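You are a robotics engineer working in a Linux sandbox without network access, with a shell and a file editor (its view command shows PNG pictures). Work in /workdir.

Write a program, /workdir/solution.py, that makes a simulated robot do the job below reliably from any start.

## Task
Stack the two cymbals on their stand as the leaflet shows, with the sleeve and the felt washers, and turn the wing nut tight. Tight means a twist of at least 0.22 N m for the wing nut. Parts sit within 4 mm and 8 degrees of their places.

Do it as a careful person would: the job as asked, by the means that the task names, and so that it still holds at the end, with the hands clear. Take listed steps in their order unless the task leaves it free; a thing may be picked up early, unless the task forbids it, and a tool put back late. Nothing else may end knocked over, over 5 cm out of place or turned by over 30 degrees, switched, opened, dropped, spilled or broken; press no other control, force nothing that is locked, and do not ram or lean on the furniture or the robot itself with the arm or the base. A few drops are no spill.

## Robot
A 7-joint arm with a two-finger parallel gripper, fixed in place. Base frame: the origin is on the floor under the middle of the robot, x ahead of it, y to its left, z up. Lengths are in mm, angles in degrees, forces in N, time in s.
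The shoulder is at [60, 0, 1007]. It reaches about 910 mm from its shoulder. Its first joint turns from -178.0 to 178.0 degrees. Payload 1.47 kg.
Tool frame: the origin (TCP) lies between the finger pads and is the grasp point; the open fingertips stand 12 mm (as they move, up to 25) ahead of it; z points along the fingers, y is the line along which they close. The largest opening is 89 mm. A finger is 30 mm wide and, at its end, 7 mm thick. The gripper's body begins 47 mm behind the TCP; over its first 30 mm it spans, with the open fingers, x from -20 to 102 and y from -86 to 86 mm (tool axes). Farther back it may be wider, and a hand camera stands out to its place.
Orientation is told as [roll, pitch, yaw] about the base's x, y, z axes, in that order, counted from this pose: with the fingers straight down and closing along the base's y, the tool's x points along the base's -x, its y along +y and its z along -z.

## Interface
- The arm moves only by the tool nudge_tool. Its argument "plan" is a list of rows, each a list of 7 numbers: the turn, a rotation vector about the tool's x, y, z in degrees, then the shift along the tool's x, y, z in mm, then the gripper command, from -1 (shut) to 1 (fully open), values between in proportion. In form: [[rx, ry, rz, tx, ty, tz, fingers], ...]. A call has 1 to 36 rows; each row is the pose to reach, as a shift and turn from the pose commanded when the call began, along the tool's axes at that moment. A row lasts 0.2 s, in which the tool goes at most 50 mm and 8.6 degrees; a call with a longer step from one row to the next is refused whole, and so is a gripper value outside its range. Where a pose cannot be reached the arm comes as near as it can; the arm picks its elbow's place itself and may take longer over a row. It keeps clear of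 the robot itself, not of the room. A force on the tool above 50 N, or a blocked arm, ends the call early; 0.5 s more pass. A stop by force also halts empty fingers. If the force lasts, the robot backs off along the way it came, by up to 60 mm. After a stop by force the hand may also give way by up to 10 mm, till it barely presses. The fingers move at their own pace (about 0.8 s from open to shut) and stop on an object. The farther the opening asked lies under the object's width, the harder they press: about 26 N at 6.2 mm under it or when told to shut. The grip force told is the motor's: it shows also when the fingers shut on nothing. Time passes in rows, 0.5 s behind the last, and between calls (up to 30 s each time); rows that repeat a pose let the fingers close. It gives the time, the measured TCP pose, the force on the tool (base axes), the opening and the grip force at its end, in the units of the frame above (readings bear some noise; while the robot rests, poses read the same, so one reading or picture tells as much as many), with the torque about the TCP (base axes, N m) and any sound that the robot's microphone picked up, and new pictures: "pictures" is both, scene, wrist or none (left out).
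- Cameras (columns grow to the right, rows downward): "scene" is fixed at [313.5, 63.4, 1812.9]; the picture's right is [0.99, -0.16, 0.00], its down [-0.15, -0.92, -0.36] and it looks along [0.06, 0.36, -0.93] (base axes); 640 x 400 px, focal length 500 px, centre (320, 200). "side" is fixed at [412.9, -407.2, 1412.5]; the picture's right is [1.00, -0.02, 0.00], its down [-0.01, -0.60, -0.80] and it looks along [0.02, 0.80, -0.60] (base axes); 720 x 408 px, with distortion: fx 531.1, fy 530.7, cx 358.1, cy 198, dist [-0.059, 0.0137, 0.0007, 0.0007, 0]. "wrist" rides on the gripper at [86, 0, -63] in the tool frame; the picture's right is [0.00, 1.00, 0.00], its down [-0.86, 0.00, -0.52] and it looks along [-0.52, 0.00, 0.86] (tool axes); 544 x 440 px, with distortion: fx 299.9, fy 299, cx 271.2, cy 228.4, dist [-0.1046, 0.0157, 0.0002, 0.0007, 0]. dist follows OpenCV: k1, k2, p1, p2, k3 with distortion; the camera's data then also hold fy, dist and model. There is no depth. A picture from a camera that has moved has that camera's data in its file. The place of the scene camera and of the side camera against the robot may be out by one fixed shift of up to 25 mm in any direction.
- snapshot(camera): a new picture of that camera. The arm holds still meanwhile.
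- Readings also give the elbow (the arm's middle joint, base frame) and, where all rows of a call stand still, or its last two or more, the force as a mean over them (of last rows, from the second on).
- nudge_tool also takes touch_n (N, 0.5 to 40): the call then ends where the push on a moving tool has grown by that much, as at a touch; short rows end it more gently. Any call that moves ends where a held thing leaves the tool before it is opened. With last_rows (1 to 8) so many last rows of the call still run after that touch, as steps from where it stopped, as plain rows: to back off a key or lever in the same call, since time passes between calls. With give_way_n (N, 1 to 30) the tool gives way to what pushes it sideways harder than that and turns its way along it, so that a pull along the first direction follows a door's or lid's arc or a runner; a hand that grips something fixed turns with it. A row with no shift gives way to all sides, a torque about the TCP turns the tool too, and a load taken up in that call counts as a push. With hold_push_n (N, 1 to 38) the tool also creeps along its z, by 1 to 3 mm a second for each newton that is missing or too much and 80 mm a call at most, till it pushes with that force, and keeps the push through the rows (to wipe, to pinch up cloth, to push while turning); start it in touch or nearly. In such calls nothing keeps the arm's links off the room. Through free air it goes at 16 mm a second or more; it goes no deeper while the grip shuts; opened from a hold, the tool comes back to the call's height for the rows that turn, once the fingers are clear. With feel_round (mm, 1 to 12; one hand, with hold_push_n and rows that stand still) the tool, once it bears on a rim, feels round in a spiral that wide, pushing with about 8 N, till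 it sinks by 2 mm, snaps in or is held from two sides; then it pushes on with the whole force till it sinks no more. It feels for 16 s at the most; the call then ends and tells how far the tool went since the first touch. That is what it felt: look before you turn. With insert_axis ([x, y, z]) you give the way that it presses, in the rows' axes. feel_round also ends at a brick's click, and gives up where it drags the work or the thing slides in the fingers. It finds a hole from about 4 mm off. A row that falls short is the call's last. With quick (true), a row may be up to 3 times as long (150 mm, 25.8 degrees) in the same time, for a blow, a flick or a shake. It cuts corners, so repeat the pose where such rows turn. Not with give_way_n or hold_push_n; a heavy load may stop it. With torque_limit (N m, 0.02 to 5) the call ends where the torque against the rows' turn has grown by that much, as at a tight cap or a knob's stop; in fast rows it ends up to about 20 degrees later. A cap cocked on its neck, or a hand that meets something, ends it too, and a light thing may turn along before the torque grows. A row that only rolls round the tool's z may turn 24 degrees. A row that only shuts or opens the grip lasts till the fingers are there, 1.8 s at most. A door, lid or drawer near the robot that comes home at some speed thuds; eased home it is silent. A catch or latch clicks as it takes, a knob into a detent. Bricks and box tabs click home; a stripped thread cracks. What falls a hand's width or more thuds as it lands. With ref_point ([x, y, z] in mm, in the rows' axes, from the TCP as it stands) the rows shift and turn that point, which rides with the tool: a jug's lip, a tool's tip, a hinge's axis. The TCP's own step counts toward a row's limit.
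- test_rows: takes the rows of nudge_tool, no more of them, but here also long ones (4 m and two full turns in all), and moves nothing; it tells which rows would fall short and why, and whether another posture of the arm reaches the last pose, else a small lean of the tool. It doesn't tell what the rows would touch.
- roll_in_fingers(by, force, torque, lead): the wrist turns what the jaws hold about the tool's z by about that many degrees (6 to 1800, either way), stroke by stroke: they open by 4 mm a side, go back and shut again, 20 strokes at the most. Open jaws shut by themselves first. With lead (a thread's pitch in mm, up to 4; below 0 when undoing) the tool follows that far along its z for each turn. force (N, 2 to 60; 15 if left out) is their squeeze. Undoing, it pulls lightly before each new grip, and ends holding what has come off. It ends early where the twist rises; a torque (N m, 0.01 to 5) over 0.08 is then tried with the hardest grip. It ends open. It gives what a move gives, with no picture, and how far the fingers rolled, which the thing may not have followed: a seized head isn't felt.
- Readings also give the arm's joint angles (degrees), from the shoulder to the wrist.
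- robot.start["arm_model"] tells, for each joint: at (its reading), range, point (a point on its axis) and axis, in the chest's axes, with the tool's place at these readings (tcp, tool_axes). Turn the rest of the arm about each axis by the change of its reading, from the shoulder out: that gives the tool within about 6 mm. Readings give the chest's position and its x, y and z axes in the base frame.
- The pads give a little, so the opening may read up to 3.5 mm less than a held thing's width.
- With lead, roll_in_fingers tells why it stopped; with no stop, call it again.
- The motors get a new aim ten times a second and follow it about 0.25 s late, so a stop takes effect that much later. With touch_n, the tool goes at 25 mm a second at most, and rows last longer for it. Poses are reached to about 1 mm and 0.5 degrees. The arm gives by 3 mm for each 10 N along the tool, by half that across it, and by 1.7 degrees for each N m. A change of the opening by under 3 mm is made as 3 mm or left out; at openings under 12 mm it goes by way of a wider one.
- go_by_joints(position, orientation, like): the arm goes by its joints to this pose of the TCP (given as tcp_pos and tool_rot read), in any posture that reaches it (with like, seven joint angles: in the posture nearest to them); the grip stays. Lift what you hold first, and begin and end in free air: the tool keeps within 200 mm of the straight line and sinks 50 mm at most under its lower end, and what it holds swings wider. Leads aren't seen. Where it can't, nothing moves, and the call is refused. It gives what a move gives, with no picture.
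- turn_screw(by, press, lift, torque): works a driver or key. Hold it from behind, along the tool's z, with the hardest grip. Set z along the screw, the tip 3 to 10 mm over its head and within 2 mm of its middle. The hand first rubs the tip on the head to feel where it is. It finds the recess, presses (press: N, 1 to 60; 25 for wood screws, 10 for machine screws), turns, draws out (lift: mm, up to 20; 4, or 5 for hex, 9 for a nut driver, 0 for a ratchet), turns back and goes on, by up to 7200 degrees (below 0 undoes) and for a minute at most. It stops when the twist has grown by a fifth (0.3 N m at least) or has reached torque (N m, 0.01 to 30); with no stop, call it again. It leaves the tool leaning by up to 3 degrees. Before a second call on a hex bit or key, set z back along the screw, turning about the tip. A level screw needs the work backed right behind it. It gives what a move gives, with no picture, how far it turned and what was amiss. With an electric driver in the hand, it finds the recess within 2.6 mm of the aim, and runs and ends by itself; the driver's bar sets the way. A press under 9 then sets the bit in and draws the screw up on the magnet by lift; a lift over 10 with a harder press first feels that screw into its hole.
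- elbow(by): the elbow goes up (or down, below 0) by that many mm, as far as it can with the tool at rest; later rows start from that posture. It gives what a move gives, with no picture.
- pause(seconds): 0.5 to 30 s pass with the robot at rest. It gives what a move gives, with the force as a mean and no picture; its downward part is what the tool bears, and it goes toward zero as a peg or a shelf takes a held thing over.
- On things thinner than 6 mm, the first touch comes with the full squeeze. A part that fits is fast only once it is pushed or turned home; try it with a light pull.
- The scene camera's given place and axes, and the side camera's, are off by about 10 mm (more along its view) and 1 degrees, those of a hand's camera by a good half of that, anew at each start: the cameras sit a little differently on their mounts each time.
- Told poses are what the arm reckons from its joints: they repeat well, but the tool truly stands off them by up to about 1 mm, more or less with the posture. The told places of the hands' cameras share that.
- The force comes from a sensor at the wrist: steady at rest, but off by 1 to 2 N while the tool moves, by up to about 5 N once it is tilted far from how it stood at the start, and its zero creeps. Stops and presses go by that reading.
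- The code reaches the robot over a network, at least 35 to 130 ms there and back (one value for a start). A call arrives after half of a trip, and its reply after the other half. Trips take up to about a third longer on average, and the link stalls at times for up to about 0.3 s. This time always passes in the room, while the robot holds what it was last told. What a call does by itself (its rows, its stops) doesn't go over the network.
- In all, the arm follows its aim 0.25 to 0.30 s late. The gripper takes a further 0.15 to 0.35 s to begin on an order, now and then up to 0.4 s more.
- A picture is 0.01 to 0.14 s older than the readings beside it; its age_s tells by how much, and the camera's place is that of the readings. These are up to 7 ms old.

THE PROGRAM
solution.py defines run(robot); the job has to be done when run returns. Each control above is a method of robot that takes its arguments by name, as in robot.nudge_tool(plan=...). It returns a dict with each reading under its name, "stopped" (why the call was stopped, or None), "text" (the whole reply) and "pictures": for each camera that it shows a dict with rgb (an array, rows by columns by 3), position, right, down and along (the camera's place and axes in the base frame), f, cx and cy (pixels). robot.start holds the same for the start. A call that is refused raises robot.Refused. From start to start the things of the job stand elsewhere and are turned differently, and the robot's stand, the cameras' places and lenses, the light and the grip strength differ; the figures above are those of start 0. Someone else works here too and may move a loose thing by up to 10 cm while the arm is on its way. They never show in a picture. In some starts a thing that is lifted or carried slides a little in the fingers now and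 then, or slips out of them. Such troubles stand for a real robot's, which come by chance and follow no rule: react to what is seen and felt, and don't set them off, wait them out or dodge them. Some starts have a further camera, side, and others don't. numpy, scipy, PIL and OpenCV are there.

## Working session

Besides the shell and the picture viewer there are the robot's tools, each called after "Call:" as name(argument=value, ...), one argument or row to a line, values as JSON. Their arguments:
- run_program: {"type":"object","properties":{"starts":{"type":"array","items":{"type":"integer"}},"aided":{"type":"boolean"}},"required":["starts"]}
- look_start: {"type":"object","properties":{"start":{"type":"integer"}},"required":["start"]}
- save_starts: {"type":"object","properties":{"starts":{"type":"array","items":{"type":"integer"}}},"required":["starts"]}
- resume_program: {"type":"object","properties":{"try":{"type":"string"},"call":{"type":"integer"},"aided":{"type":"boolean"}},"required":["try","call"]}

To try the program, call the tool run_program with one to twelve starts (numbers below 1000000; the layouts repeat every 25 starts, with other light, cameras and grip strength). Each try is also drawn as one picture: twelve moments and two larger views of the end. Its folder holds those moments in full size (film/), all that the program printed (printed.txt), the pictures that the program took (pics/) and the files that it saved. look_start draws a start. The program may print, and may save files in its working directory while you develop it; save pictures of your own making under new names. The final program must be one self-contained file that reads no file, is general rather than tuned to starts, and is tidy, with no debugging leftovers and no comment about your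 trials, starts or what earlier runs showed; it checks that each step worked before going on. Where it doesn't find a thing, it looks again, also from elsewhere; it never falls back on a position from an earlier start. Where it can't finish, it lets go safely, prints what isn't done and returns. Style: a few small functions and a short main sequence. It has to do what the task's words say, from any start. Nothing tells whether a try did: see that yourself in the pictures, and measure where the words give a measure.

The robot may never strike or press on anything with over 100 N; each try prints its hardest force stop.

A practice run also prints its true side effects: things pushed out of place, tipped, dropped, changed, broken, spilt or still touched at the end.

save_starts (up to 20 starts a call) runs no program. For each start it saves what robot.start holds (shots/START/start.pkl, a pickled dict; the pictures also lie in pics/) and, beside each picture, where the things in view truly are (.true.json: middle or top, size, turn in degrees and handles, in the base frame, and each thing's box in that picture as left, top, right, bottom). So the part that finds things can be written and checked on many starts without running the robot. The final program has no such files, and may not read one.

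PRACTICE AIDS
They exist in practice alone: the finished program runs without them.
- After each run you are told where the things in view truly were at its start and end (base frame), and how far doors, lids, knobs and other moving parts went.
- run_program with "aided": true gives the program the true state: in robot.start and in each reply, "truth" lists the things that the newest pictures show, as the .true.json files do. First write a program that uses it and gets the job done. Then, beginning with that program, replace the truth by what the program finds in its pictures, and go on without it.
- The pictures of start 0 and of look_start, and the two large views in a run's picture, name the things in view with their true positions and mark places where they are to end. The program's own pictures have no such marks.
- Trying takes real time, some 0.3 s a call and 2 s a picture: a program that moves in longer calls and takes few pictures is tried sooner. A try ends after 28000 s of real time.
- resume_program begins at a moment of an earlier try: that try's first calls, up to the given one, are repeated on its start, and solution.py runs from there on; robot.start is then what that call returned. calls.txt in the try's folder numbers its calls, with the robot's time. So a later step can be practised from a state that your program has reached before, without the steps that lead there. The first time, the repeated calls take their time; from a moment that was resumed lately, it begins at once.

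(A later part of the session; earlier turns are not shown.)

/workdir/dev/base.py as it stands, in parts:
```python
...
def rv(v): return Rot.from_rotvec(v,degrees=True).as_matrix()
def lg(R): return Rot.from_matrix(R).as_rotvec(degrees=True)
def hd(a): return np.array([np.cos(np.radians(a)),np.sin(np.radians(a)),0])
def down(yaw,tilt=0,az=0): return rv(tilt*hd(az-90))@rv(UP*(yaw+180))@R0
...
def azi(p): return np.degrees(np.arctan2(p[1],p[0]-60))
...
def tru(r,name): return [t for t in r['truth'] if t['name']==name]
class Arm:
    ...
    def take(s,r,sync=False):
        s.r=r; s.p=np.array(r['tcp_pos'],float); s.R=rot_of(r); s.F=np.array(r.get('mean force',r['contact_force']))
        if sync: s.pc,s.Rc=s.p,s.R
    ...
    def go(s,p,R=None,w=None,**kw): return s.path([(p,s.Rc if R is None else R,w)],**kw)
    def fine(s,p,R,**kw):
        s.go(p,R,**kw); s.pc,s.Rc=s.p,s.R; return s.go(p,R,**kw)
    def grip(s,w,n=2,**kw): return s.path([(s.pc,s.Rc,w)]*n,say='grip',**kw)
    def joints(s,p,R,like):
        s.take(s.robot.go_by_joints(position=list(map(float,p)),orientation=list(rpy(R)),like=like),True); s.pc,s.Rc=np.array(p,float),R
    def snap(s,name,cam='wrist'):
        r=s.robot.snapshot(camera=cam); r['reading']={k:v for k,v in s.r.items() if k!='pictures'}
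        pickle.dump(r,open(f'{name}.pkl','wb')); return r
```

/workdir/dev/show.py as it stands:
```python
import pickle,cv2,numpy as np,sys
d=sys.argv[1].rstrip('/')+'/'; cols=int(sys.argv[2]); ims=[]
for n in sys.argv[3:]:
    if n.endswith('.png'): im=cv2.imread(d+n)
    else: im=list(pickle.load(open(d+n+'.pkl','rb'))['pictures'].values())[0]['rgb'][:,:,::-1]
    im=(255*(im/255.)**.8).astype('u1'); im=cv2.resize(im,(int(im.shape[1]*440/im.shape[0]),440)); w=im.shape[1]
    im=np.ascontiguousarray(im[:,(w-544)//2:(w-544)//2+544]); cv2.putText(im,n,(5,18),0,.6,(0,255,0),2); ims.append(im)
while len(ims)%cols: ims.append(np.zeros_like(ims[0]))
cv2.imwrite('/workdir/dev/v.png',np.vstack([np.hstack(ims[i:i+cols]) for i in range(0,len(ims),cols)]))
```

```bash
cd /workdir; d=$(ls -d runs/* | tail -1); cat $d/printed.txt | sed -e 's/elbow:[^;]*;//; s/chest[^;]*;//g' | cut -c1-560; python3 dev/show.py $d 3 s n0 n1 n2 n3
```

```text
 [640.  80. 960.] err [1.4 0.2 1.4] [-0.2 -0.1  0.1] F [0.1, 0.0, 0.1] M [0.01, 0.0, 0.0] w 35.9 0.0 J [ 3 23  6 88 -3 69 80] 
 [ 746.    83.  1036.3] err [-21.3   0.  -14.5] [-0.2 -0.2  0.1] F [-0.1, -0.2, -0.3] M [0.02, -0.03, -0.01] w 35.9 0.0 J [ 6 54  4 28 -4 99 78] 
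time_s: 220.4
tcp_pos: [724.7, 83.0, 1021.8]
tool_rot: [-0.1, 0.3, 110.1]
contact_force: [-0.1, -0.2, -0.3]
moment: [0.02, -0.03, -0.01]
gripper_width: 35.9
grasp_force: 0.0
joint angles: [6.0, 53.5, 4.5, 27.7, -3.9, 98.7, 78.0]
elbow: [325.1, 32.1, 1139.0]
out of reach, approached as far as the arm can: row 4 (row 4: the arm is stretched; short by 28.0 mm and 0.0 degrees)
joints allow a turn about the tool's z of: [100.0, -260.0]
chest position: [-0.1, -0.0, 1006.9]
chest axes: [[1.0, 0.0, 0.0], [0.0, 1.0, 0.0], [0.0, 0.0, 1.0]]
 [746.   83.  856.3] err [-0.8  0.  -0.7] [0.2 0.2 0.1] F [0.2, 0.1, -0.7] M [-0.01, 0.04, 0.0] w 35.9 0.2 J [ 5 53  4 56 -3 71 78] 
 [746.   83.  856.3] err [0.5 0.1 0.2] [0.2 0.1 0.1] F [0.4, -0.1, 0.0] M [0.02, 0.06, 0.0] w 35.9 0.0 J [ 5 53  4 56 -3 71 78] 
 [746.   83.  791.3] err [0.5 0.4 0.4] [ 0.1  0.  -0.3] F [0.1, 0.2, 0.0] M [-0.03, 0.0, 0.0] w 35.9 0.1 J [ 4 57  6 59 -5 64 80] 
 [746.   83.  776.3] err [0.4 0.2 0.6] [ 0.  -0.  -0.3] F [0.1, -0.1, 0.2] M [0.03, 0.01, 0.01] w 35.9 0.0 J [ 4 58  6 60 -5 62 80] 
grip [746.   83.  776.3] err [0.4 0.2 0.9] [ 0.  -0.  -0.3] F [0.2, 0.0, 0.1] M [0.0, 0.01, 0.01] w 20.8 21.0 J [ 4 58  6 60 -5 62 80] 
 [746.   83.  876.3] err [-0.1 -0.3 -0.2] [ 0.  -0.  -0.4] F [-0.1, 0.3, -0.5] M [-0.04, -0.03, -0.01] w 20.8 21.1 J [ 4 53  5 54 -4 74 79] 
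 [640.  80. 960.] err [ 0.1 -0.5  0.2] [ 0.  -0.  -0.4] F [0.1, -0.1, 0.0] M [0.01, 0.0, 0.0] w 20.8 21.5 J [ 3 23  6 88 -2 69 80] 
 [503.  364.  959.3] err [ 1.3  0.8 -1.2] [ 0.   0.  -0.1] F [0.2, 0.1, -0.7] M [-0.02, 0.02, 0.0] w 20.8 21.4 J [ 10  25  37  91 -16  69 -30] 
 [503.  364.  938.3] err [ 1.6  0.9 -1.2] [ 0.  -0.2 -0.2] F [-0.2, 0.0, -0.7] M [0.0, -0.03, -0.01] w 20.8 21.4 J [  -4   32   55   93  -28   70 -132] 
 [503.  364.  938.3] err [ 0.  -0.3  0.7] [0.1 0.3 0.2] F [0.3, 0.1, -0.6] M [-0.02, 0.03, -0.01] w 20.8 21.4 J [  -4   32   56   93  -28   70 -133] 
    wing nut [503.0, 364.0, 923.0] 0 -171.0 in hand [-0.1  0.2 16. ] stand [503.0, 364.0, 823.0] -41.0
 [503.  364.  928.3] err [-0.3 -0.4  2. ] [0.1 0.2 0.2] F [0.2, -0.4, -0.2] M [0.01, -0.01, -0.01] w 20.8 21.4 J [  -4   33   55   94  -28   69 -132] stopped in row 10: the force on the tool changed by as much 
    wing nut [503.0, 364.0, 914.0] 0 -171.0 in hand [-0.4  0.3 16.3] stand [503.0, 364.0, 823.0] -41.0
time_s: 245.8;tcp_pos: [503.1, 364.0, 929.9];tool_rot: [-0.1, 0.2, -90.9];contact_force: [-1.0, -1.4, 4.9];moment: [-0.06, 0.09, 0.03];gripper_width: 20.8;grasp_force: 21.5;joint angles: [9.2, 25.7, 36.5, 94.6, -16.3, 65.2, -39.2];joints allow a turn about the tool's z of: [230.0, -160.0];chest axes: [[1.0, 0.0, 0.0001], [0.0, 1.0, 0.0001], [-0.0001, -0.0001, 1.0]]
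    wing nut [503.0, 364.0, 914.0] 0 89.0 in hand [-0.1 -0.1 15.9] stand [503.0, 364.0, 823.0] -41.0
time_s: 247.5;tcp_pos: [503.3, 363.3, 929.8];tool_rot: [0.0, 0.2, 169.2];contact_force: [0.3, -0.8, 3.7];moment: [-0.09, 0.04, 0.03];gripper_width: 20.8;grasp_force: 21.2;joint angles: [22.7, 22.6, 19.8, 95.1, -8.5, 63.7, 55.7];joints allow a turn about the tool's z of: [130.0, -260.0];chest axes: [[1.0, 0.0, 0.0001], [0.0, 1.0, 0.0001], [-0.0001, -0.0001, 1.0]]
    wing nut [503.0, 364.0, 913.0] 0 -11.0 in hand [-0.5 -0.6 16.8] stand [503.0, 364.0, 823.0] -41.0
time_s: 249.2;tcp_pos: [502.8, 363.0, 929.3];tool_rot: [-0.1, -0.1, 69.3];contact_force: [0.0, -1.0, 3.9];moment: [-0.06, 0.1, 0.03];gripper_width: 20.8;grasp_force: 21.4;joint angles: [35.2, 21.4, 4.9, 95.4, -2.0, 63.2, 151.4];joints allow a turn about the tool's z of: [30.0, -360.0];chest axes: [[1.0, 0.0, 0.0001], [0.0, 1.0, 0.0001], [-0.0001, -0.0001, 1.0]]
    wing nut [503.0, 364.0, 913.0] 0 -111.0 in hand [-1.   0.2 16.3] stand [503.0, 364.0, 823.0] -41.0
 [502.8 363.  931.3] err [ 0.  0. -2.] [0.  0.1 0. ] F [-1.0, -0.9, 2.8] M [-0.03, 0.06, 0.0] w 20.8 22.0 J [ 35  21   5  95  -2  63 151] 
grip [502.8 363.  931.3] err [ 0.  0. -2.] [0.  0.1 0. ] F [-1.0, -0.8, 2.7] M [-0.04, 0.06, 0.0] w 20.8 21.0 J [ 35  21   5  95  -2  63 151] 
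 [502.8 363.  929.3] err [0. 0. 0.] [0.  0.1 0. ] F [-1.6, -1.4, 4.2] M [-0.04, 0.09, 0.0] w 20.8 21.4 J [ 35  21   5  95  -2  63 151] 
grip [502.8 363.  929.3] err [ 0.  -0.1  0. ] [0.  0.1 0. ] F [0.0, -0.2, -0.1] M [0.02, -0.01, -0.01] w 70.5 0.1 J [ 35  21   5  95  -2  63 151] 
    wing nut [503.0, 364.0, 913.0] 0 -111.0 in hand [-1.1  0.2 16.3] stand [503.0, 364.0, 823.0] -41.0
```

View /workdir/dev/v.png

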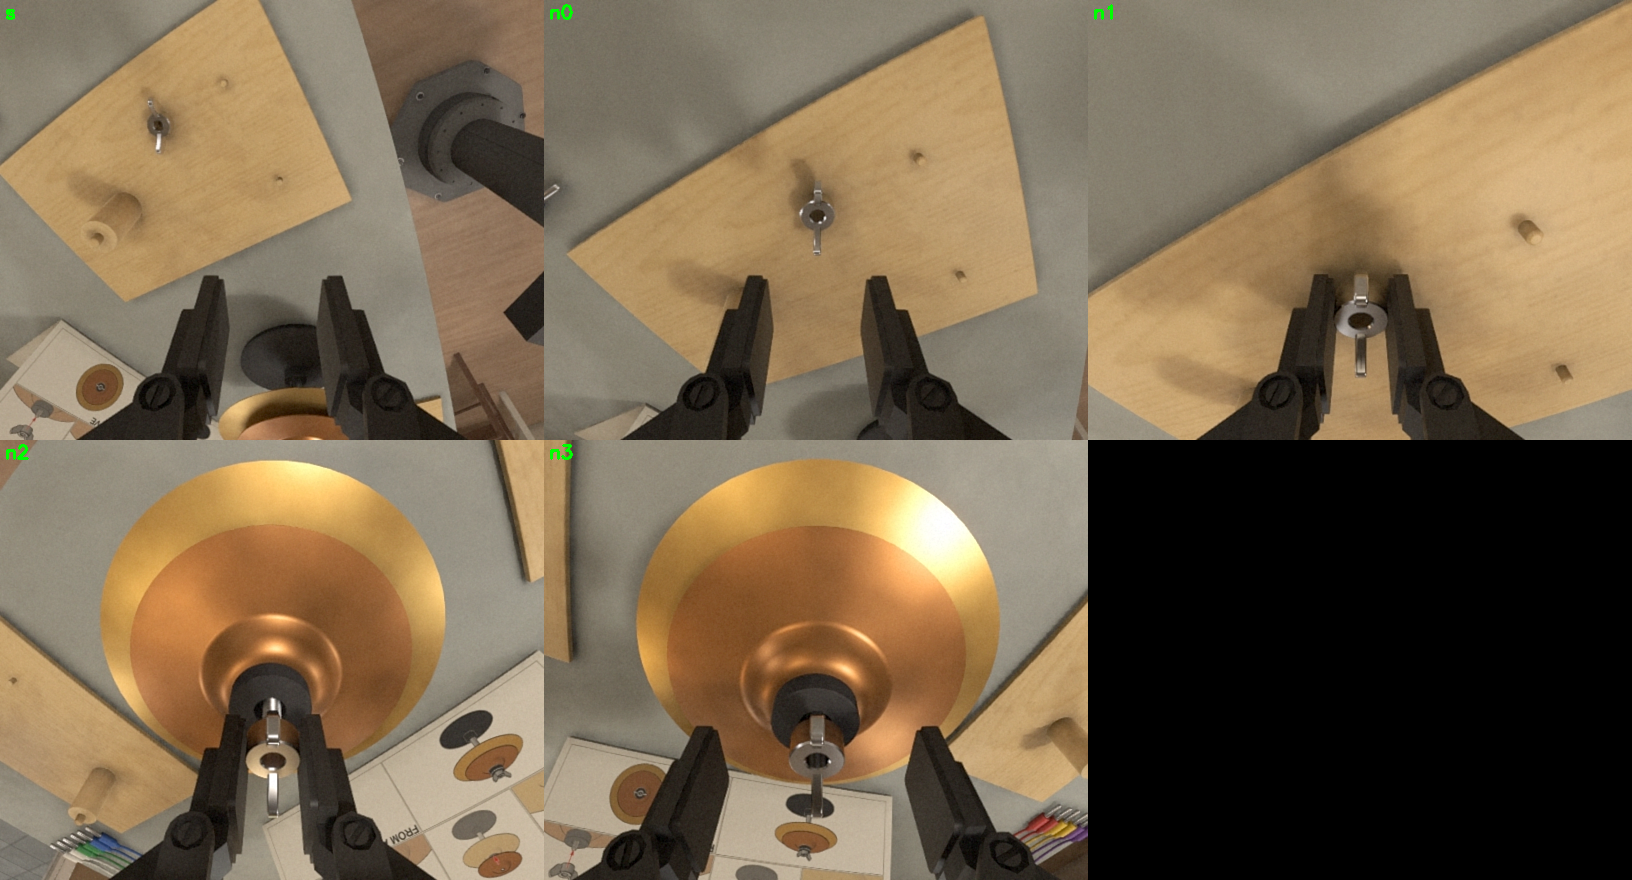

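```bash
cd /workdir; tail -2 runs/010_start20/calls.txt; cat > dev/explore2.py <<'E'
def find(a,name,near=None):
    L=tru(a.r,name); L.sort(key=lambda t:0 if near is None else np.linalg.norm(t['centre']-near))
    return L[0]
def rel(a,name):
    t=find(a,name,a.p); print('   T',t['centre'],t['tilt'],t['yaw'],'in hand',np.round(a.R.T@(t['centre']-a.p),1),'stand',find(a,'cymbal stand')['centre'],find(a,'cymbal stand')['yaw'])
def run(robot):
    a=Arm(robot); name='wing nut'; a.snap('a'); a.grip(60)
    a.go(a.pc+UP*2); g=-1
    def roll(by,n,w,**kw):
        r=robot.nudge_tool(plan=[[0,0,by*i/n,0,0,0,w/44.45-1] for i in range(1,n+1)]+[[0,0,by,0,0,0,w/44.45-1]]*2,**kw); R=a.R; a.take(r,True); a.w=w
        print('roll',round(lg(R.T@a.R)[2],1),r['tcp_pos'],r['contact_force'],r['moment'],r['gripper_width'],r['grasp_force'],round(r['joint angles'][6]),(r['stopped'] or '')[:70],[l for l in r['text'].split('\n') if 'sound' in l or 'heard' in l]); return r
    roll(-180,9,60); S=a.p.copy()
    for k in range(16):
        a.grip(0); r=roll(180,12,0,hold_push_n=3,torque_limit=.12); rel(a,name)
        if r['stopped']: break
        a.grip(60); roll(-180,9,60)
    for k in range(12):
        r=roll(12,4,0); rel(a,name)
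        if abs(r['moment'][2])>.45: break
    a.grip(60); rel(a,name); a.go(a.pc+UP*60); a.snap('b'); rel(a,name)
E
cat dev/base.py dev/explore2.py > solution.py
```

```text
129 254.6 s nudge_tool
130 254.8 s snapshot
```

Call:
resume_program(
  try="runs/010_start20",
  call=130,
  aided=true,
)

```text
start 20: the program ran to its end; ended at 408 s after 62 calls; force stops 0; side effects: none; picture: runs/011_start20/film.png
truly, at the start (base frame, mm): cymbal stand middle [503.0, 364.0, 823.0], turned -41.0 degrees; cymbal sleeve middle [670.0, 97.0, 771.0], turned 86.0 degrees; red felt washer middle [257.0, 370.0, 746.0], turned 175.0 degrees; large cymbal middle [288.0, 595.0, 800.0], turned -48.0 degrees; black felt washer middle [139.0, 495.0, 755.0], turned -135.0 degrees; small cymbal middle [768.0, 181.0, 801.0], turned -42.0 degrees; black felt washer middle [236.0, 473.0, 755.0], turned 67.0 degrees; wing nut middle [746.0, 83.0, 761.0], turned -70.0 degrees; felt board middle [255.0, 565.0, 779.0], turned -48.0 degrees
truly, at the end (base frame, mm): cymbal stand middle [503.0, 365.0, 823.0], turned -45.0 degrees; large cymbal middle [503.0, 365.0, 857.0], turned -66.0 degrees; small cymbal middle [503.0, 364.0, 872.0], turned -7.0 degrees; black felt washer middle [504.0, 365.0, 887.0], turned 25.0 degrees; wing nut middle [503.0, 365.0, 905.0], turned 80.0 degrees; cymbal leaflet middle [729.0, 605.0, 873.0], turned -35.0 degrees; felt board middle [255.0, 565.0, 779.0], turned -48.0 degrees; cymbal board middle [731.0, 141.0, 779.0], turned -42.0 degrees
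20.8 23.6 149  []
   T [503.0, 364.0, 906.0] 0 69.0 in hand [-1.8  0.1 13.5] stand [503.0, 364.0, 823.0] -41.0
grip [502.5 362.4 919.5] err [0. 0. 0.] [0. 0. 0.] F [0.0, 0.2, -0.1] M [-0.05, -0.01, -0.01] w 59.9 0.0 J [ 43  22  -5  96   2  62 149] 
roll 179.9 [503.4, 364.0, 918.5] [0.1, 0.1, -0.1] [-0.03, 0.0, -0.01] 59.9 0.1 -24  []
grip [503.4 364.  918.5] err [-0.3  0.3  1. ] [ 0.1 -0.1 -0. ] F [-0.1, -0.1, 2.3] M [-0.07, 0.05, 0.01] w 20.8 23.5 J [ 22  23  21  96  -9  62 -24] 
roll -179.8 [502.9, 362.7, 919.0] [-2.6, -3.8, 3.4] [-0.07, 0.02, 0.04] 20.8 23.6 149  []
   T [503.0, 364.0, 905.0] 0 -111.0 in hand [-1.3  0.4 14. ] stand [503.0, 364.0, 823.0] -41.0
grip [502.9 362.7 919. ] err [0. 0. 0.] [ 0.  -0.  -0.1] F [0.3, 0.3, -0.2] M [-0.06, 0.03, 0.0] w 59.9 0.0 J [ 43  22  -5  96   2  62 149] 
roll 179.4 [503.3, 364.7, 918.3] [0.0, 0.2, 0.0] [-0.05, -0.01, -0.01] 59.9 0.1 -24  []
grip [503.3 364.7 918.3] err [0.2 0.3 0.9] [ 0.1 -0.   0. ] F [-0.5, 0.8, 1.9] M [-0.05, -0.03, -0.01] w 20.8 23.4 J [ 22  23  21  96  -9  62 -24] 
roll -179.8 [503.4, 364.3, 918.5] [-0.2, -0.7, 3.4] [-0.09, 0.07, -0.01] 20.5 24.0 149  []
   T [503.0, 364.0, 905.0] 0 84.0 in hand [ 0.4  0.3 13.5] stand [503.0, 364.0, 823.0] -41.0
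grip [503.4 364.3 918.5] err [0.  0.  0.2] [0. 0. 0.] F [0.3, 0.6, -0.3] M [-0.11, 0.04, -0.01] w 59.1 0.0 J [ 44  22  -5  96   2  62 149] 
roll 180.0 [502.7, 364.5, 916.1] [0.2, 0.3, -0.2] [-0.06, 0.03, -0.01] 59.1 0.1 -24  []
grip [502.7 364.5 916.1] err [0.5 0.3 2.6] [ 0.1 -0.  -0.1] F [-1.0, -0.9, 3.6] M [-0.07, 0.13, -0.03] w 20.5 24.2 J [ 22  23  21  96 -10  62 -24] 
roll 8.7 [502.8, 364.2, 918.5] [-1.1, 1.0, 0.7] [-0.13, -0.02, 0.14] 19.2 23.3 -15 stopped in row 3: the torque grew by the amount asked; the commanded p []
   T [503.0, 364.0, 905.0] 0 83.0 in hand [-0.1  0.2 13.5] stand [503.0, 364.0, 823.0] -44.0
roll 10.1 [502.9, 364.3, 918.5] [-3.2, -1.9, 1.0] [-0.06, 0.04, 1.27] 21.6 23.8 -6  []
   T [503.0, 364.0, 905.0] 0 80.0 in hand [-0.1  0.3 13.5] stand [503.0, 364.0, 823.0] -45.0
grip [502.9 364.3 918.5] err [ 0.6 -0.1  0.3] [-0.   0.  -2.6] F [-0.1, 0.4, -0.1] M [-0.07, -0.03, 0.0] w 60.5 0.1 J [24 23 18 96 -8 62 -3] 
   T [503.0, 365.0, 905.0] 0 80.0 in hand [ 0.3 -0.9 13.8] stand [503.0, 365.0, 823.0] -45.0
 [502.9 364.3 978.5] err [ 0.6 -0.1  0.1] [ 0.1 -0.1 -2.6] F [0.1, 0.3, 0.2] M [-0.07, 0.0, 0.0] w 60.5 0.0 J [24 21 18 89 -7 71 -4] 
   T [503.0, 365.0, 905.0] 0 80.0 in hand [ 0.3 -0.9 73.6] stand [503.0, 365.0, 823.0] -45.0
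```

```bash
cd /workdir; d=$(ls -d runs/* | tail -1); cat $d/printed.txt | grep -v "^grip" | grep -v " 60.0 \| 59.[0-9] \| 60.[0-9] " | cut -c1-200
```

```text
roll -180.0 [502.9, 363.5, 927.3] [-0.3, -1.5, 3.0] [-0.07, 0.04, 0.03] 20.8 24.2 151  []
   T [503.0, 364.0, 912.0] 0 69.0 in hand [-0.5  0.1 15.3] stand [503.0, 364.0, 823.0] -41.0
roll -179.8 [503.1, 363.4, 924.8] [1.0, -0.6, 2.9] [-0.06, 0.03, 0.02] 20.8 24.0 150  []
   T [503.0, 364.0, 912.0] 0 -111.0 in hand [-0.5  0.3 12.8] stand [503.0, 364.0, 823.0] -41.0
roll -179.7 [503.1, 363.8, 922.8] [0.4, -0.6, 2.9] [-0.06, 0.05, 0.03] 20.8 24.2 150  []
   T [503.0, 364.0, 911.0] 0 69.0 in hand [-0.2  0.1 11.8] stand [503.0, 364.0, 823.0] -41.0
roll -179.7 [503.1, 364.0, 920.0] [2.1, -0.9, 2.8] [-0.04, 0.0, 0.02] 20.8 24.6 150  []
   T [503.0, 364.0, 910.0] 0 -111.0 in hand [ 0.   0.1 10. ] stand [503.0, 364.0, 823.0] -41.0
roll 179.7 [502.7, 363.1, 919.2] [1.9, 0.3, 3.4] [-0.07, 0.06, 0.01] 20.8 24.0 149  []
   T [503.0, 364.0, 910.0] 0 69.0 in hand [-0.9  0.   9.2] stand [503.0, 364.0, 823.0] -41.0
roll 180.0 [502.7, 363.2, 918.9] [0.3, 0.4, 2.5] [-0.03, 0.0, 0.03] 20.8 23.5 149  []
   T [503.0, 364.0, 909.0] 0 -111.0 in hand [-0.9  0.   9.9] stand [503.0, 364.0, 823.0] -41.0
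roll 179.9 [502.9, 363.1, 918.8] [-0.6, -2.0, 2.9] [0.0, 0.03, 0.03] 20.8 23.5 149  []
   T [503.0, 364.0, 908.0] 0 69.0 in hand [-0.9  0.2 10.8] stand [503.0, 364.0, 823.0] -41.0
roll 179.9 [503.0, 363.5, 918.5] [0.1, 0.1, 2.6] [-0.03, 0.01, 0.02] 20.8 24.1 149  []
   T [503.0, 364.0, 908.0] 0 -111.0 in hand [-0.5  0.2 10.5] stand [503.0, 364.0, 823.0] -41.0
roll -179.9 [502.9, 363.4, 918.9] [-0.3, -0.4, 3.8] [-0.06, 0.07, -0.02] 20.8 24.5 149  []
   T [503.0, 364.0, 907.0] 0 69.0 in hand [-0.6  0.1 11.9] stand [503.0, 364.0, 823.0] -41.0
roll -179.7 [502.6, 362.5, 918.6] [-2.3, -3.9, 3.3] [-0.07, 0.02, 0.04] 20.8 23.8 149  []
   T [503.0, 364.0, 907.0] 0 -111.0 in hand [-1.6  0.2 11.6] stand [503.0, 364.0, 823.0] -41.0
roll -179.8 [502.5, 362.4, 919.5] [-3.8, -4.9, 2.2] [-0.11, 0.01, 0.03] 20.8 23.6 149  []
   T [503.0, 364.0, 906.0] 0 69.0 in hand [-1.8  0.1 13.5] stand [503.0, 364.0, 823.0] -41.0
roll -179.8 [502.9, 362.7, 919.0] [-2.6, -3.8, 3.4] [-0.07, 0.02, 0.04] 20.8 23.6 149  []
   T [503.0, 364.0, 905.0] 0 -111.0 in hand [-1.3  0.4 14. ] stand [503.0, 364.0, 823.0] -41.0
roll -179.8 [503.4, 364.3, 918.5] [-0.2, -0.7, 3.4] [-0.09, 0.07, -0.01] 20.5 24.0 149  []
   T [503.0, 364.0, 905.0] 0 84.0 in hand [ 0.4  0.3 13.5] stand [503.0, 364.0, 823.0] -41.0
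roll 8.7 [502.8, 364.2, 918.5] [-1.1, 1.0, 0.7] [-0.13, -0.02, 0.14] 19.2 23.3 -15 stopped in row 3: the torque grew by the amount asked; the commanded p []
   T [503.0, 364.0, 905.0] 0 83.0 in hand [-0.1  0.2 13.5] stand [503.0, 364.0, 823.0] -44.0
roll 10.1 [502.9, 364.3, 918.5] [-3.2, -1.9, 1.0] [-0.06, 0.04, 1.27] 21.6 23.8 -6  []
   T [503.0, 364.0, 905.0] 0 80.0 in hand [-0.1  0.3 13.5] stand [503.0, 364.0, 823.0] -45.0
   T [503.0, 365.0, 905.0] 0 80.0 in hand [ 0.3 -0.9 13.8] stand [503.0, 365.0, 823.0] -45.0
   T [503.0, 365.0, 905.0] 0 80.0 in hand [ 0.3 -0.9 73.6] stand [503.0, 365.0, 823.0] -45.0
```

```bash
cd /workdir; cat > dev/explore2.py <<'E'
def find(a,name,near=None):
    L=tru(a.r,name); L.sort(key=lambda t:0 if near is None else np.linalg.norm(t['centre']-near))
    return L[0]
def run(robot):
    a=Arm(robot); name='wing nut'; a.snap('a'); a.grip(62)
    def roll(by,n,w,dz=0,**kw):
        r=robot.nudge_tool(plan=[[0,0,by*i/n,0,0,dz*i/n,w/44.45-1] for i in range(1,n+1)]+[[0,0,by,0,0,dz,w/44.45-1]]*2,**kw); R=a.R; a.take(r,True); a.w=w; t=find(a,name)
        print('roll',round(lg(R.T@a.R)[2],1),r['tcp_pos'][2],r['contact_force'],r['moment'][2],r['gripper_width'],r['grasp_force'],'nut',t['centre'][2],t['yaw'],find(a,'cymbal stand')['yaw'],(r['stopped'] or '')[:40],r.get('sound','')); return r
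    a.fine([503,364,930],a.R); roll(-90,5,62)
    for k in range(5):
        a.grip(40); done=False
        for j in range(18):
            r=roll(10,4,40,.035,torque_limit=.1)
            if r['moment'][2]>.12 or r['stopped']: done=True; break
        if done: break
        a.grip(62); roll(-180,9,62)
    for k in range(25):
        r=roll(1,1,40)
        if abs(r['moment'][2])>.6: break
    print(r['text'])
    a.grip(62); a.snap('b')
E
cat dev/base.py dev/explore2.py > solution.py
```

```text
(no output)
```

Call:
resume_program(
  try="runs/011_start20",
  call=174,
  aided=true,
)

```text
start 20: the program ran to its end; ended at 481 s after 69 calls; force stops 0; side effects: none; picture: runs/012_start20/film.png
truly, at the start (base frame, mm): cymbal stand middle [503.0, 364.0, 823.0], turned -41.0 degrees; cymbal sleeve middle [670.0, 97.0, 771.0], turned 86.0 degrees; red felt washer middle [257.0, 370.0, 746.0], turned 175.0 degrees; large cymbal middle [288.0, 595.0, 800.0], turned -48.0 degrees; black felt washer middle [139.0, 495.0, 755.0], turned -135.0 degrees; small cymbal middle [768.0, 181.0, 801.0], turned -42.0 degrees; black felt washer middle [236.0, 473.0, 755.0], turned 67.0 degrees; wing nut middle [746.0, 83.0, 761.0], turned -70.0 degrees; felt board middle [255.0, 565.0, 779.0], turned -48.0 degrees
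truly, at the end (base frame, mm): cymbal stand middle [503.0, 364.0, 823.0], turned -42.0 degrees; large cymbal middle [503.0, 364.0, 857.0], turned -63.0 degrees; small cymbal middle [503.0, 363.0, 872.0], turned -5.0 degrees; black felt washer middle [503.0, 364.0, 888.0], turned 29.0 degrees; wing nut middle [503.0, 364.0, 905.0], turned -90.0 degrees; cymbal leaflet middle [729.0, 605.0, 873.0], turned -35.0 degrees; felt board middle [255.0, 565.0, 779.0], turned -48.0 degrees; cymbal board middle [731.0, 141.0, 779.0], turned -42.0 degrees
.0 -71.0 -41.0  
roll 0.5 930.5 [0.1, 0.1, -0.2] -0.06 49.1 19.2 nut 905.0 -72.0 -41.0 stopped in row 2: the torque grew by the 
roll 0.8 930.5 [0.0, 0.3, -0.2] 0.07 49.1 19.7 nut 905.0 -73.0 -41.0  
roll 0.9 930.5 [0.2, 0.5, 0.0] 0.07 49.1 19.3 nut 905.0 -73.0 -41.0  
roll 0.9 930.5 [0.1, 0.5, 0.0] 0.06 49.1 19.4 nut 905.0 -74.0 -41.0  
roll 1.2 930.5 [0.1, 0.2, -0.2] 0.06 49.1 19.2 nut 905.0 -76.0 -41.0  
roll 0.9 930.5 [0.0, 0.2, -0.2] 0.06 49.1 19.4 nut 905.0 -76.0 -41.0  
roll 0.8 930.4 [-0.1, 0.6, -0.1] 0.09 49.1 19.6 nut 905.0 -77.0 -41.0  
roll 1.0 930.4 [0.0, 0.3, -0.3] 0.2 49.1 19.6 nut 905.0 -78.0 -41.0  
roll 1.0 930.4 [0.3, 0.3, -0.3] 0.21 49.1 19.7 nut 905.0 -79.0 -41.0  
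roll 0.9 930.4 [0.4, 0.0, -0.3] 0.19 49.1 19.5 nut 905.0 -80.0 -41.0  
roll 0.9 930.4 [0.2, 0.0, -0.4] 0.22 49.1 18.8 nut 905.0 -81.0 -41.0  
roll 1.7 930.4 [0.1, 0.5, -0.2] 0.03 49.1 19.8 nut 905.0 -83.0 -41.0  
roll 0.5 930.4 [0.1, 0.0, -0.1] 0.29 49.1 19.6 nut 905.0 -83.0 -41.0  
roll 0.8 930.4 [0.1, 0.2, -0.1] 0.24 49.1 19.6 nut 905.0 -84.0 -41.0  
roll 1.5 930.4 [-0.2, 0.1, -0.1] 0.06 49.1 19.6 nut 905.0 -85.0 -41.0  
roll 0.5 930.4 [-0.2, 0.0, -0.2] 0.27 49.1 19.1 nut 905.0 -86.0 -41.0  
roll 1.0 930.3 [0.2, 0.4, 0.2] 0.27 49.1 19.5 nut 905.0 -86.0 -41.0  
roll 1.1 930.3 [0.0, 0.0, 0.0] 0.32 49.1 19.2 nut 905.0 -86.0 -41.0  
roll 1.0 930.2 [0.3, 0.1, -0.3] 0.28 49.1 20.0 nut 905.0 -87.0 -41.0  
roll 1.0 930.2 [-0.1, -0.3, -0.2] 0.3 49.1 19.4 nut 905.0 -87.0 -41.0  
roll 1.0 930.1 [0.5, 0.5, 0.0] 0.36 49.1 19.8 nut 905.0 -88.0 -41.0  
roll 1.1 930.1 [0.0, 0.1, -0.1] 0.31 49.1 18.9 nut 905.0 -88.0 -41.0  
roll 0.7 930.0 [-0.2, -0.2, 0.0] 0.27 49.1 19.0 nut 905.0 -88.0 -42.0  
roll 1.1 929.9 [0.2, 0.2, -0.2] 0.32 49.1 19.3 nut 905.0 -88.0 -42.0  
roll 1.1 929.9 [-0.4, -0.2, -0.2] 0.25 49.1 19.3 nut 905.0 -89.0 -42.0  
roll 1.6 929.8 [-0.2, 0.4, -0.1] 0.03 49.1 19.3 nut 905.0 -90.0 -42.0  
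time_s: 479.8
tcp_pos: [502.6, 363.7, 929.8]
tool_rot: [0.1, 0.2, 174.0]
contact_force: [-0.2, 0.4, -0.1]
mean force: [-0.35, 0.41, -0.11]
moment: [-0.06, -0.07, 0.03]
gripper_width: 49.1
grasp_force: 19.3
joint angles: [30.7, 21.7, 10.4, 95.2, -4.5, 63.5, 48.4]
elbow: [189.1, 88.1, 1259.9]
joints allow a turn about the tool's z of: [130.0, -250.0]
chest position: [-0.1, -0.0, 1006.9]
chest axes: [[1.0, 0.0, -0.0001], [0.0, 1.0, 0.0], [0.0001, 0.0, 1.0]]
grip [502.6 363.7 929.8] err [0.3 0.3 0.9] [0. 0. 0.] F [-0.2, 0.6, -0.2] M [-0.11, -0.05, -0.01] w 62.1 0.1 J [31 22 10 95 -4 64 48]
```

```bash
cd /workdir; d=$(ls -d runs/* | tail -1); cat $d/printed.txt | grep -v "^grip" | awk 'NR%4==0 || NR>52' | cut -c1-130
```

```text
roll 9.9 930.6 [0.2, 0.2, -0.3] 0.01 49.1 20.9 nut 907.0 -121.0 -41.0  
roll 10.0 930.5 [0.4, 0.1, -0.2] -0.01 49.1 20.6 nut 906.0 -161.0 -41.0  
roll 9.6 930.4 [0.2, 0.1, -0.1] 0.02 49.1 20.9 nut 906.0 159.0 -41.0  
roll 10.2 930.2 [2.7, 0.1, -0.1] 0.01 49.1 21.0 nut 906.0 118.0 -41.0  
roll 9.7 929.8 [3.3, 0.2, 0.0] 0.02 49.1 21.1 nut 906.0 79.0 -41.0  
roll 10.1 930.9 [0.1, -0.3, -0.2] 0.01 49.1 19.6 nut 906.0 48.0 -41.0  
roll 9.8 930.7 [0.0, 0.7, -0.2] 0.03 49.1 20.5 nut 906.0 9.0 -41.0  
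roll 10.0 930.6 [0.3, 0.2, 0.2] 0.01 49.1 19.6 nut 906.0 -31.0 -41.0  
roll 9.8 930.5 [-0.1, 0.2, -0.1] 0.01 49.1 19.6 nut 905.0 -71.0 -41.0  
roll 0.9 930.5 [0.1, 0.5, 0.0] 0.06 49.1 19.4 nut 905.0 -74.0 -41.0  
roll 1.0 930.4 [0.0, 0.3, -0.3] 0.2 49.1 19.6 nut 905.0 -78.0 -41.0  
roll 1.7 930.4 [0.1, 0.5, -0.2] 0.03 49.1 19.8 nut 905.0 -83.0 -41.0  
roll 0.5 930.4 [-0.2, 0.0, -0.2] 0.27 49.1 19.1 nut 905.0 -86.0 -41.0  
roll 1.0 930.3 [0.2, 0.4, 0.2] 0.27 49.1 19.5 nut 905.0 -86.0 -41.0  
roll 1.1 930.3 [0.0, 0.0, 0.0] 0.32 49.1 19.2 nut 905.0 -86.0 -41.0  
roll 1.0 930.2 [0.3, 0.1, -0.3] 0.28 49.1 20.0 nut 905.0 -87.0 -41.0  
roll 1.0 930.2 [-0.1, -0.3, -0.2] 0.3 49.1 19.4 nut 905.0 -87.0 -41.0  
roll 1.0 930.1 [0.5, 0.5, 0.0] 0.36 49.1 19.8 nut 905.0 -88.0 -41.0  
roll 1.1 930.1 [0.0, 0.1, -0.1] 0.31 49.1 18.9 nut 905.0 -88.0 -41.0  
roll 0.7 930.0 [-0.2, -0.2, 0.0] 0.27 49.1 19.0 nut 905.0 -88.0 -42.0  
roll 1.1 929.9 [0.2, 0.2, -0.2] 0.32 49.1 19.3 nut 905.0 -88.0 -42.0  
roll 1.1 929.9 [-0.4, -0.2, -0.2] 0.25 49.1 19.3 nut 905.0 -89.0 -42.0  
roll 1.6 929.8 [-0.2, 0.4, -0.1] 0.03 49.1 19.3 nut 905.0 -90.0 -42.0  
time_s: 479.8
tcp_pos: [502.6, 363.7, 929.8]
tool_rot: [0.1, 0.2, 174.0]
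contact_force: [-0.2, 0.4, -0.1]
mean force: [-0.35, 0.41, -0.11]
moment: [-0.06, -0.07, 0.03]
grasp_force: 19.3
joint angles: [30.7, 21.7, 10.4, 95.2, -4.5, 63.5, 48.4]
elbow: [189.1, 88.1, 1259.9]
joints allow a turn about the tool's z of: [130.0, -250.0]
chest position: [-0.1, -0.0, 1006.9]
chest axes: [[1.0, 0.0, -0.0001], [0.0, 1.0, 0.0], [0.0001, 0.0, 1.0]]
```

```bash
cd /workdir; cat > dev/collect.py <<'E'
SH=np.array([60,0,1007.])
def reach(p,R):
    v=p-247*R[:,2]-SH; b=v@R[:,2]; return np.hypot(np.sqrt(v@v-b*b)-76,b)
def hover(c,psi,dist,tilt0=0):
    az=azi(c)
    for t in range(tilt0,50,3):
        R=down(az+psi,t,az); p=c-R[:,2]*dist
        if reach(p,R)<630: return p,R
def run(robot):
    a=Arm(robot); rng=np.random.default_rng(int(robot.start['tcp_pos'][0]*10)%1000); T={}
    def snap(n):
        r=a.snap(n)
        for t in r['truth']: T[(t['name'],tuple(np.round(np.array(t['centre'])/3)))]=t
    def over(az):
        R=down(az,31,az); return np.r_[60,0,1150]+560*hd(az)-R@[86,0,-63],R
    a.go(np.r_[a.p[:2],max(a.p[2],1080)])
    a.joints(*over(85),[85,0,0,90,0,60,0])
    for k,az in enumerate([85,55,25,-5]): a.go(*over(az)); snap(f'over{k}')
    get=lambda n:[np.array(t['centre']) for t in T.values() if t['name']==n]
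    S=get('cymbal stand')[0]; az=azi(S); top=np.r_[S[:2],900]
    home=(np.r_[60,0,1020]+430*hd(az),down(az))
    a.go(*home)
    for k,(psi,side,t,d) in enumerate([(0,0,30,70),(60,0,0,50),(135,0,0,50),(45,25,10,70),(-45,-25,10,70),(-135,0,0,50),(-60,0,0,50)]):
        p,R=hover(top,psi,d,t); Q=rv(side*hd(az)); a.go(top+Q@(p-top),Q@R); snap(f'stand{k}')
    a.go(*home)
    k=0
    for t in list(T.values()):
        n=t['name']
        if not any(w in n for w in ('washer','sleeve','nut','e cymbal','l cymbal')): continue
        c=np.array(t['centre'])+np.r_[rng.normal(0,3,2),0]; d=130 if n.endswith('cymbal') else 125
        p,R=hover(c,-55,d); a.go(np.r_[60,0,1000]+min(560,np.hypot(p[0]-60,p[1]))*hd(azi(p)),R)
        for j,psi in enumerate((-55,55)): a.go(*hover(c,psi,d)); snap(f'{n.split()[0] if "sleeve" not in n else "sleeve"}{k}_{j}')
        a.go(np.r_[60,0,1000]+min(560,np.hypot(p[0]-60,p[1]))*hd(azi(p))); k+=1
E
cat dev/base.py dev/collect.py > solution.py
```

```text
(no output)
```

Call:
run_program(
  starts=[6,18],
  aided=true,
)

```text
start 6: the program ran to its end; ended at 117 s after 68 calls; force stops 0; side effects: none; picture: runs/013_start6/film.png
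truly, at the start (base frame, mm): cymbal stand middle [530.0, 418.0, 823.0], turned -33.0 degrees; cymbal sleeve middle [623.0, 162.0, 771.0], turned 20.0 degrees; red felt washer middle [271.0, 446.0, 746.0], turned 27.0 degrees; large cymbal middle [294.0, 672.0, 800.0], turned -43.0 degrees; black felt washer middle [158.0, 570.0, 755.0], turned 113.0 degrees; small cymbal middle [739.0, 235.0, 801.0], turned -41.0 degrees; black felt washer middle [400.0, 575.0, 746.0], turned 112.0 degrees; wing nut middle [651.0, 329.0, 750.0], turned -136.0 degrees; cymbal board middle [703.0, 193.0, 779.0], turned -41.0 degrees
truly, at the end (base frame, mm): cymbal stand middle [461.0, 403.0, 823.0], turned -33.0 degrees; cymbal sleeve middle [623.0, 162.0, 771.0], turned 20.0 degrees; red felt washer middle [271.0, 446.0, 746.0], turned 27.0 degrees; large cymbal middle [294.0, 672.0, 800.0], turned -43.0 degrees; black felt washer middle [158.0, 570.0, 755.0], turned 113.0 degrees; small cymbal middle [739.0, 235.0, 801.0], turned -41.0 degrees; black felt washer middle [400.0, 575.0, 746.0], turned 112.0 degrees; wing nut middle [651.0, 329.0, 750.0], turned -136.0 degrees; cymbal board middle [703.0, 193.0, 779.0], turned -41.0 degrees
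 [0.02, -0.02, 0.0] w 88.9 0.1 J [ 55  52  33  54 -27  74 -44] 
 [ 238.4  530.8 1000. ] err [ 0.2  0.1 -0.3] [ 0.1 -0.2  0.1] F [0.2, 0.2, 0.2] M [-0.02, 0.05, 0.0] w 88.9 0.0 J [ 34  15  42  99 -12  64 -47] 
 [ 155.3  551.8 1000. ] err [ 0.3 -0.  -0.7] [-0.2  0.  -0.4] F [0.1, 0.0, 0.3] M [-0.01, 0.01, 0.01] w 88.9 0.0 J [ 54  19  31  90 -10  74  62] 
 [157.6 565.3 880. ] err [1.  0.5 1.1] [-0.1  0.  -0.2] F [0.0, 0.4, 0.0] M [-0.06, -0.01, 0.0] w 88.9 0.1 J [ 56  28  29  98 -15  58  65] 
 [157.6 565.3 880. ] err [0.6 0.6 1.5] [0.  0.  0.2] F [0.8, 0.7, 0.0] M [-0.09, 0.11, 0.0] w 88.9 0.0 J [ 42  33  47  98 -27  61 -38] 
 [ 155.3  551.8 1000. ] err [ 0.4  0.4 -0.5] [-0.  0. -0.] F [0.0, 0.0, -0.1] M [0.0, -0.01, -0.01] w 88.9 0.1 J [ 39  24  52  90 -20  76 -42] 
 [ 589.1  183.5 1000. ] err [-0.6  0.6  0.2] [-0.   0.2  0. ] F [0.0, -0.1, 0.2] M [0.02, 0.0, 0.01] w 88.9 0.0 J [ 2 12 20 98 -5 64 58] 
 [727.4 231.5 930.3] err [-0.1 -0.6  1.2] [-0.   0.2  0. ] F [0.3, -0.2, 0.0] M [0.03, 0.04, 0.0] w 88.9 0.1 J [ 10  50  18  53 -15  74  61] 
 [727.4 231.5 930.3] err [-0.2 -0.3  0.6] [-0.1  0.2 -0.2] F [0.0, 0.0, 0.6] M [0.0, 0.01, -0.01] w 88.9 0.1 J [  4  52  33  52 -27  76 -44] 
 [ 589.1  183.5 1000. ] err [-0.6 -0.5  0.1] [-0.   0.  -0.2] F [-0.1, -0.2, 0.4] M [0.03, -0.02, 0.0] w 88.9 0.1 J [-22  16  46  98 -13  65 -46] 
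 [ 342.6  483.5 1000. ] err [ 0.8  0.2 -0.4] [-0.1 -0.2 -0.1] F [0.4, -0.1, -0.3] M [0.01, 0.05, 0.0] w 88.9 0.0 J [ 20  23  49  90 -18  75  67] 
 [399.3 580.6 871. ] err [1.1 0.7 2.1] [ 0.  -0.2  0.2] F [0.0, -0.1, 0.2] M [0.01, -0.01, -0.01] w 88.9 0.0 J [ 39  52  37  63 -30  73  68] 
 [399.3 580.6 871. ] err [0.8 0.3 0.2] [ 0.1 -0.  -0.1] F [0.0, 0.2, 0.0] M [-0.02, -0.01, -0.01] w 88.9 0.1 J [ 32  58  52  62 -43  78 -36] 
 [ 342.6  483.5 1000. ] err [0.1 0.6 0.5] [-0.1 -0.  -0.1] F [0.2, 0.6, 0.0] M [-0.07, 0.02, 0.0] w 88.9 0.1 J [  8  34  70  88 -32  80 -34] 
 [ 548.   274.7 1000. ] err [-0.4  0.5  0.6] [-0.   0.1 -0.1] F [-0.9, 0.3, 0.4] M [-0.01, -0.12, -0.01] w 88.9 0.0 J [ -6  22  44  90 -15  75  65] 
 [649.  331.6 875. ] err [-0.6 -0.1 -0.3] [-0.2  0.1  0.1] F [-0.3, 0.1, 0.0] M [0.01, -0.04, 0.0] w 88.9 0.0 J [ 11  52  33  61 -27  74  67] 
 [649.  331.6 875. ] err [-0.5 -0.  -0.1] [ 0.1 -0.  -0.1] F [0.3, -0.1, 0.6] M [0.01, 0.04, -0.01] w 88.9 0.0 J [  4  58  51  61 -42  78 -37] 
 [ 548.   274.7 1000. ] err [-0.3 -0.6  0.1] [ 0.1 -0.2 -0.2] F [0.0, -0.4, -0.2] M [0.05, -0.01, 0.01] w 88.9 0.1 J [-21  31  66  90 -29  78 -36]

start 18: the program ran to its end; ended at 99 s after 68 calls; force stops 0; side effects: none; picture: runs/013_start18/film.png
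truly, at the start (base frame, mm): cymbal stand middle [557.0, 294.0, 823.0], turned -19.0 degrees; cymbal sleeve middle [732.0, -90.0, 771.0], turned 111.0 degrees; red felt washer middle [334.0, 359.0, 755.0], turned -173.0 degrees; large cymbal middle [385.0, 541.0, 800.0], turned -45.0 degrees; black felt washer middle [148.0, 524.0, 746.0], turned -148.0 degrees; small cymbal middle [822.0, 111.0, 801.0], turned -47.0 degrees; black felt washer middle [506.0, 474.0, 746.0], turned -133.0 degrees; wing nut middle [866.0, -29.0, 749.0], turned -121.0 degrees; felt board middle [353.0, 509.0, 779.0], turned -45.0 degrees
truly, at the end (base frame, mm): cymbal stand middle [557.0, 294.0, 823.0], turned -19.0 degrees; cymbal sleeve middle [732.0, -90.0, 771.0], turned 111.0 degrees; red felt washer middle [334.0, 359.0, 755.0], turned -173.0 degrees; large cymbal middle [385.0, 541.0, 800.0], turned -45.0 degrees; black felt washer middle [148.0, 524.0, 746.0], turned -148.0 degrees; small cymbal middle [822.0, 111.0, 801.0], turned -47.0 degrees; black felt washer middle [506.0, 474.0, 746.0], turned -133.0 degrees; wing nut middle [866.0, -29.0, 749.0], turned -121.0 degrees; cymbal board middle [782.0, 73.0, 779.0], turned -47.0 degrees; blue synth plug middle [1008.0, 81.0, 747.0], turned -45.0 degrees; blue synth plug middle [1026.0, 64.0, 747.0], turned -45.0 degrees; green synth plug middle [1041.0, 49.0, 747.0], turned -45.0 degrees; green synth plug middle [1058.0, 31.0, 747.0], turned -45.0 degrees; white synth plug middle [1073.0, 16.0, 747.0], turned -45.0 degrees; white synth plug middle [1091.0, -1.0, 747.0], turned -45.0 degrees; blue synth lead middle [1099.0, 155.0, 742.0]
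-0.1  0.1] [-0.1 -0.2 -0. ] F [0.3, 0.1, -0.3] M [-0.03, 0.04, 0.0] w 88.8 0.0 J [ 46  12  39 100  -8  71  61] 
 [146.2 517.9 871. ] err [-0.5  0.   0.4] [-0.1 -0.   0.2] F [0.2, 0.5, -0.2] M [-0.08, 0.03, 0.0] w 88.8 0.0 J [ 48  20  36 112 -15  53  65] 
 [146.2 517.9 871. ] err [ 0.2 -0.3  0.3] [ 0.1  0.  -0.1] F [0.2, -0.1, -0.4] M [0.0, 0.03, -0.01] w 88.8 0.2 J [ 30  27  56 111 -27  56 -36] 
 [ 146.2  517.9 1000. ] err [ 0.3 -0.6 -0.5] [ 0.1  0.  -0. ] F [0.4, 0.0, -0.2] M [-0.02, 0.05, -0.01] w 88.8 0.1 J [ 26  18  63 100 -17  72 -43] 
 [ 614.    81.6 1000. ] err [-146.6  135.9    1.3] [  7.1   1.2 -55.2] F [0.2, 0.3, -0.2] M [-0.05, 0.03, -0.02] w 88.8 0.0 J [ 148  -89  -54  116  -86  125 -176] 
 [792.2 107.8 926.6] err [-323.1  108.4   72.3] [  7.2   1.1 -55.2] F [0.3, 0.2, -0.1] M [-0.03, 0.04, -0.01] w 88.8 0.0 J [ 152  -94  -50  116  -91  131 -176] 
 [792.2 107.8 926.6] err [-324.2  108.6   72.1] [  37.7   -2.6 -160.9] F [0.2, 0.1, -0.2] M [-0.01, 0.03, -0.01] w 88.8 0.0 J [ 154  -96  -49  116  -92  133 -176] 
 [ 614.    81.6 1000. ] err [-145.5  135.8   -0.4] [  37.6   -2.9 -160.9] F [0.4, 0.2, 0.0] M [-0.03, 0.05, -0.01] w 88.8 0.0 J [ 152  -94  -50  116  -91  131 -176] 
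 [ 442.7  408.8 1000. ] err [ 252.1 -465.2  103. ] [  37.4   -2.6 -161.1] F [0.1, 0.3, -0.2] M [-0.03, -0.01, -0.04] w 88.8 0.0 J [ 137  -92  -40   85 -114  117 -160] 
 [501.9 472.  871. ] err [ 213.1 -600.5   96.7] [  37.5   -3.  -161.1] F [0.0, 0.4, 0.1] M [-0.06, 0.02, -0.02] w 88.8 0.1 J [ 118  -96  -61   92 -107   95 -162] 
 [501.9 472.  871. ] err [ 212.2 -600.3   96.1] [-22.1 -20.   97.8] F [0.1, 0.0, -0.1] M [0.01, 0.01, 0.0] w 88.8 0.2 J [ 112  -83  -75   92  -93   81 -175] 
 [ 442.7  408.8 1000. ] err [ 271.2 -538.1  -30.8] [-22.1 -20.   97.8] F [0.4, 0.3, -0.2] M [-0.04, 0.05, -0.02] w 88.8 0.1 J [ 112  -81  -76   92  -91   80 -175] 
 [ 619.6  -20.6 1000. ] err [198.7 -35.9  21.7] [  49.7    4.1 -140. ] F [0.0, -0.5, -0.4] M [0.06, -0.02, 0.01] w 88.8 0.1 J [ 160  -71  -83   25  -86   90 -148] 
 [833.2 -28.5 867.9] err [-81.9 -91.9 -79.5] [  49.6    4.2 -140. ] F [0.1, -0.2, -0.3] M [0.02, 0.0, 0.01] w 88.8 0.1 J [ 121  -91  -91   81  -94   69 -132] 
 [833.2 -28.5 867.9] err [-81.5 -92.5 -79.9] [-44.3  -5.6 137.4] F [0.2, 0.2, -0.3] M [-0.03, 0.03, -0.01] w 88.8 0.1 J [ 121  -90  -92   80  -92   68 -176] 
 [ 619.6  -20.6 1000. ] err [ 132.1 -101.5 -209.5] [-44.3  -5.4 137.1] F [0.2, 0.1, -0.1] M [-0.01, 0.03, -0.01] w 88.8 0.1 J [ 121  -87  -94   80  -90   66 -176]
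```

```bash
cd /workdir; d=$(ls -d runs/* | tail -1); ls $d | tr '\n' ' '; python3 dev/show.py $d 4 over0 over1 over2 over3 stand0 stand1 stand3 stand5
```

```text
black3_0.pkl black3_1.pkl black5_0.pkl black5_1.pkl calls.txt film film.png large2_0.pkl large2_1.pkl over0.pkl over1.pkl over2.pkl over3.pkl pics printed.txt red1_0.pkl red1_1.pkl sleeve0_0.pkl sleeve0_1.pkl small4_0.pkl small4_1.pkl solution.py stand0.pkl stand1.pkl stand2.pkl stand3.pkl stand4.pkl stand5.pkl stand6.pkl wing6_0.pkl wing6_1.pkl 
```

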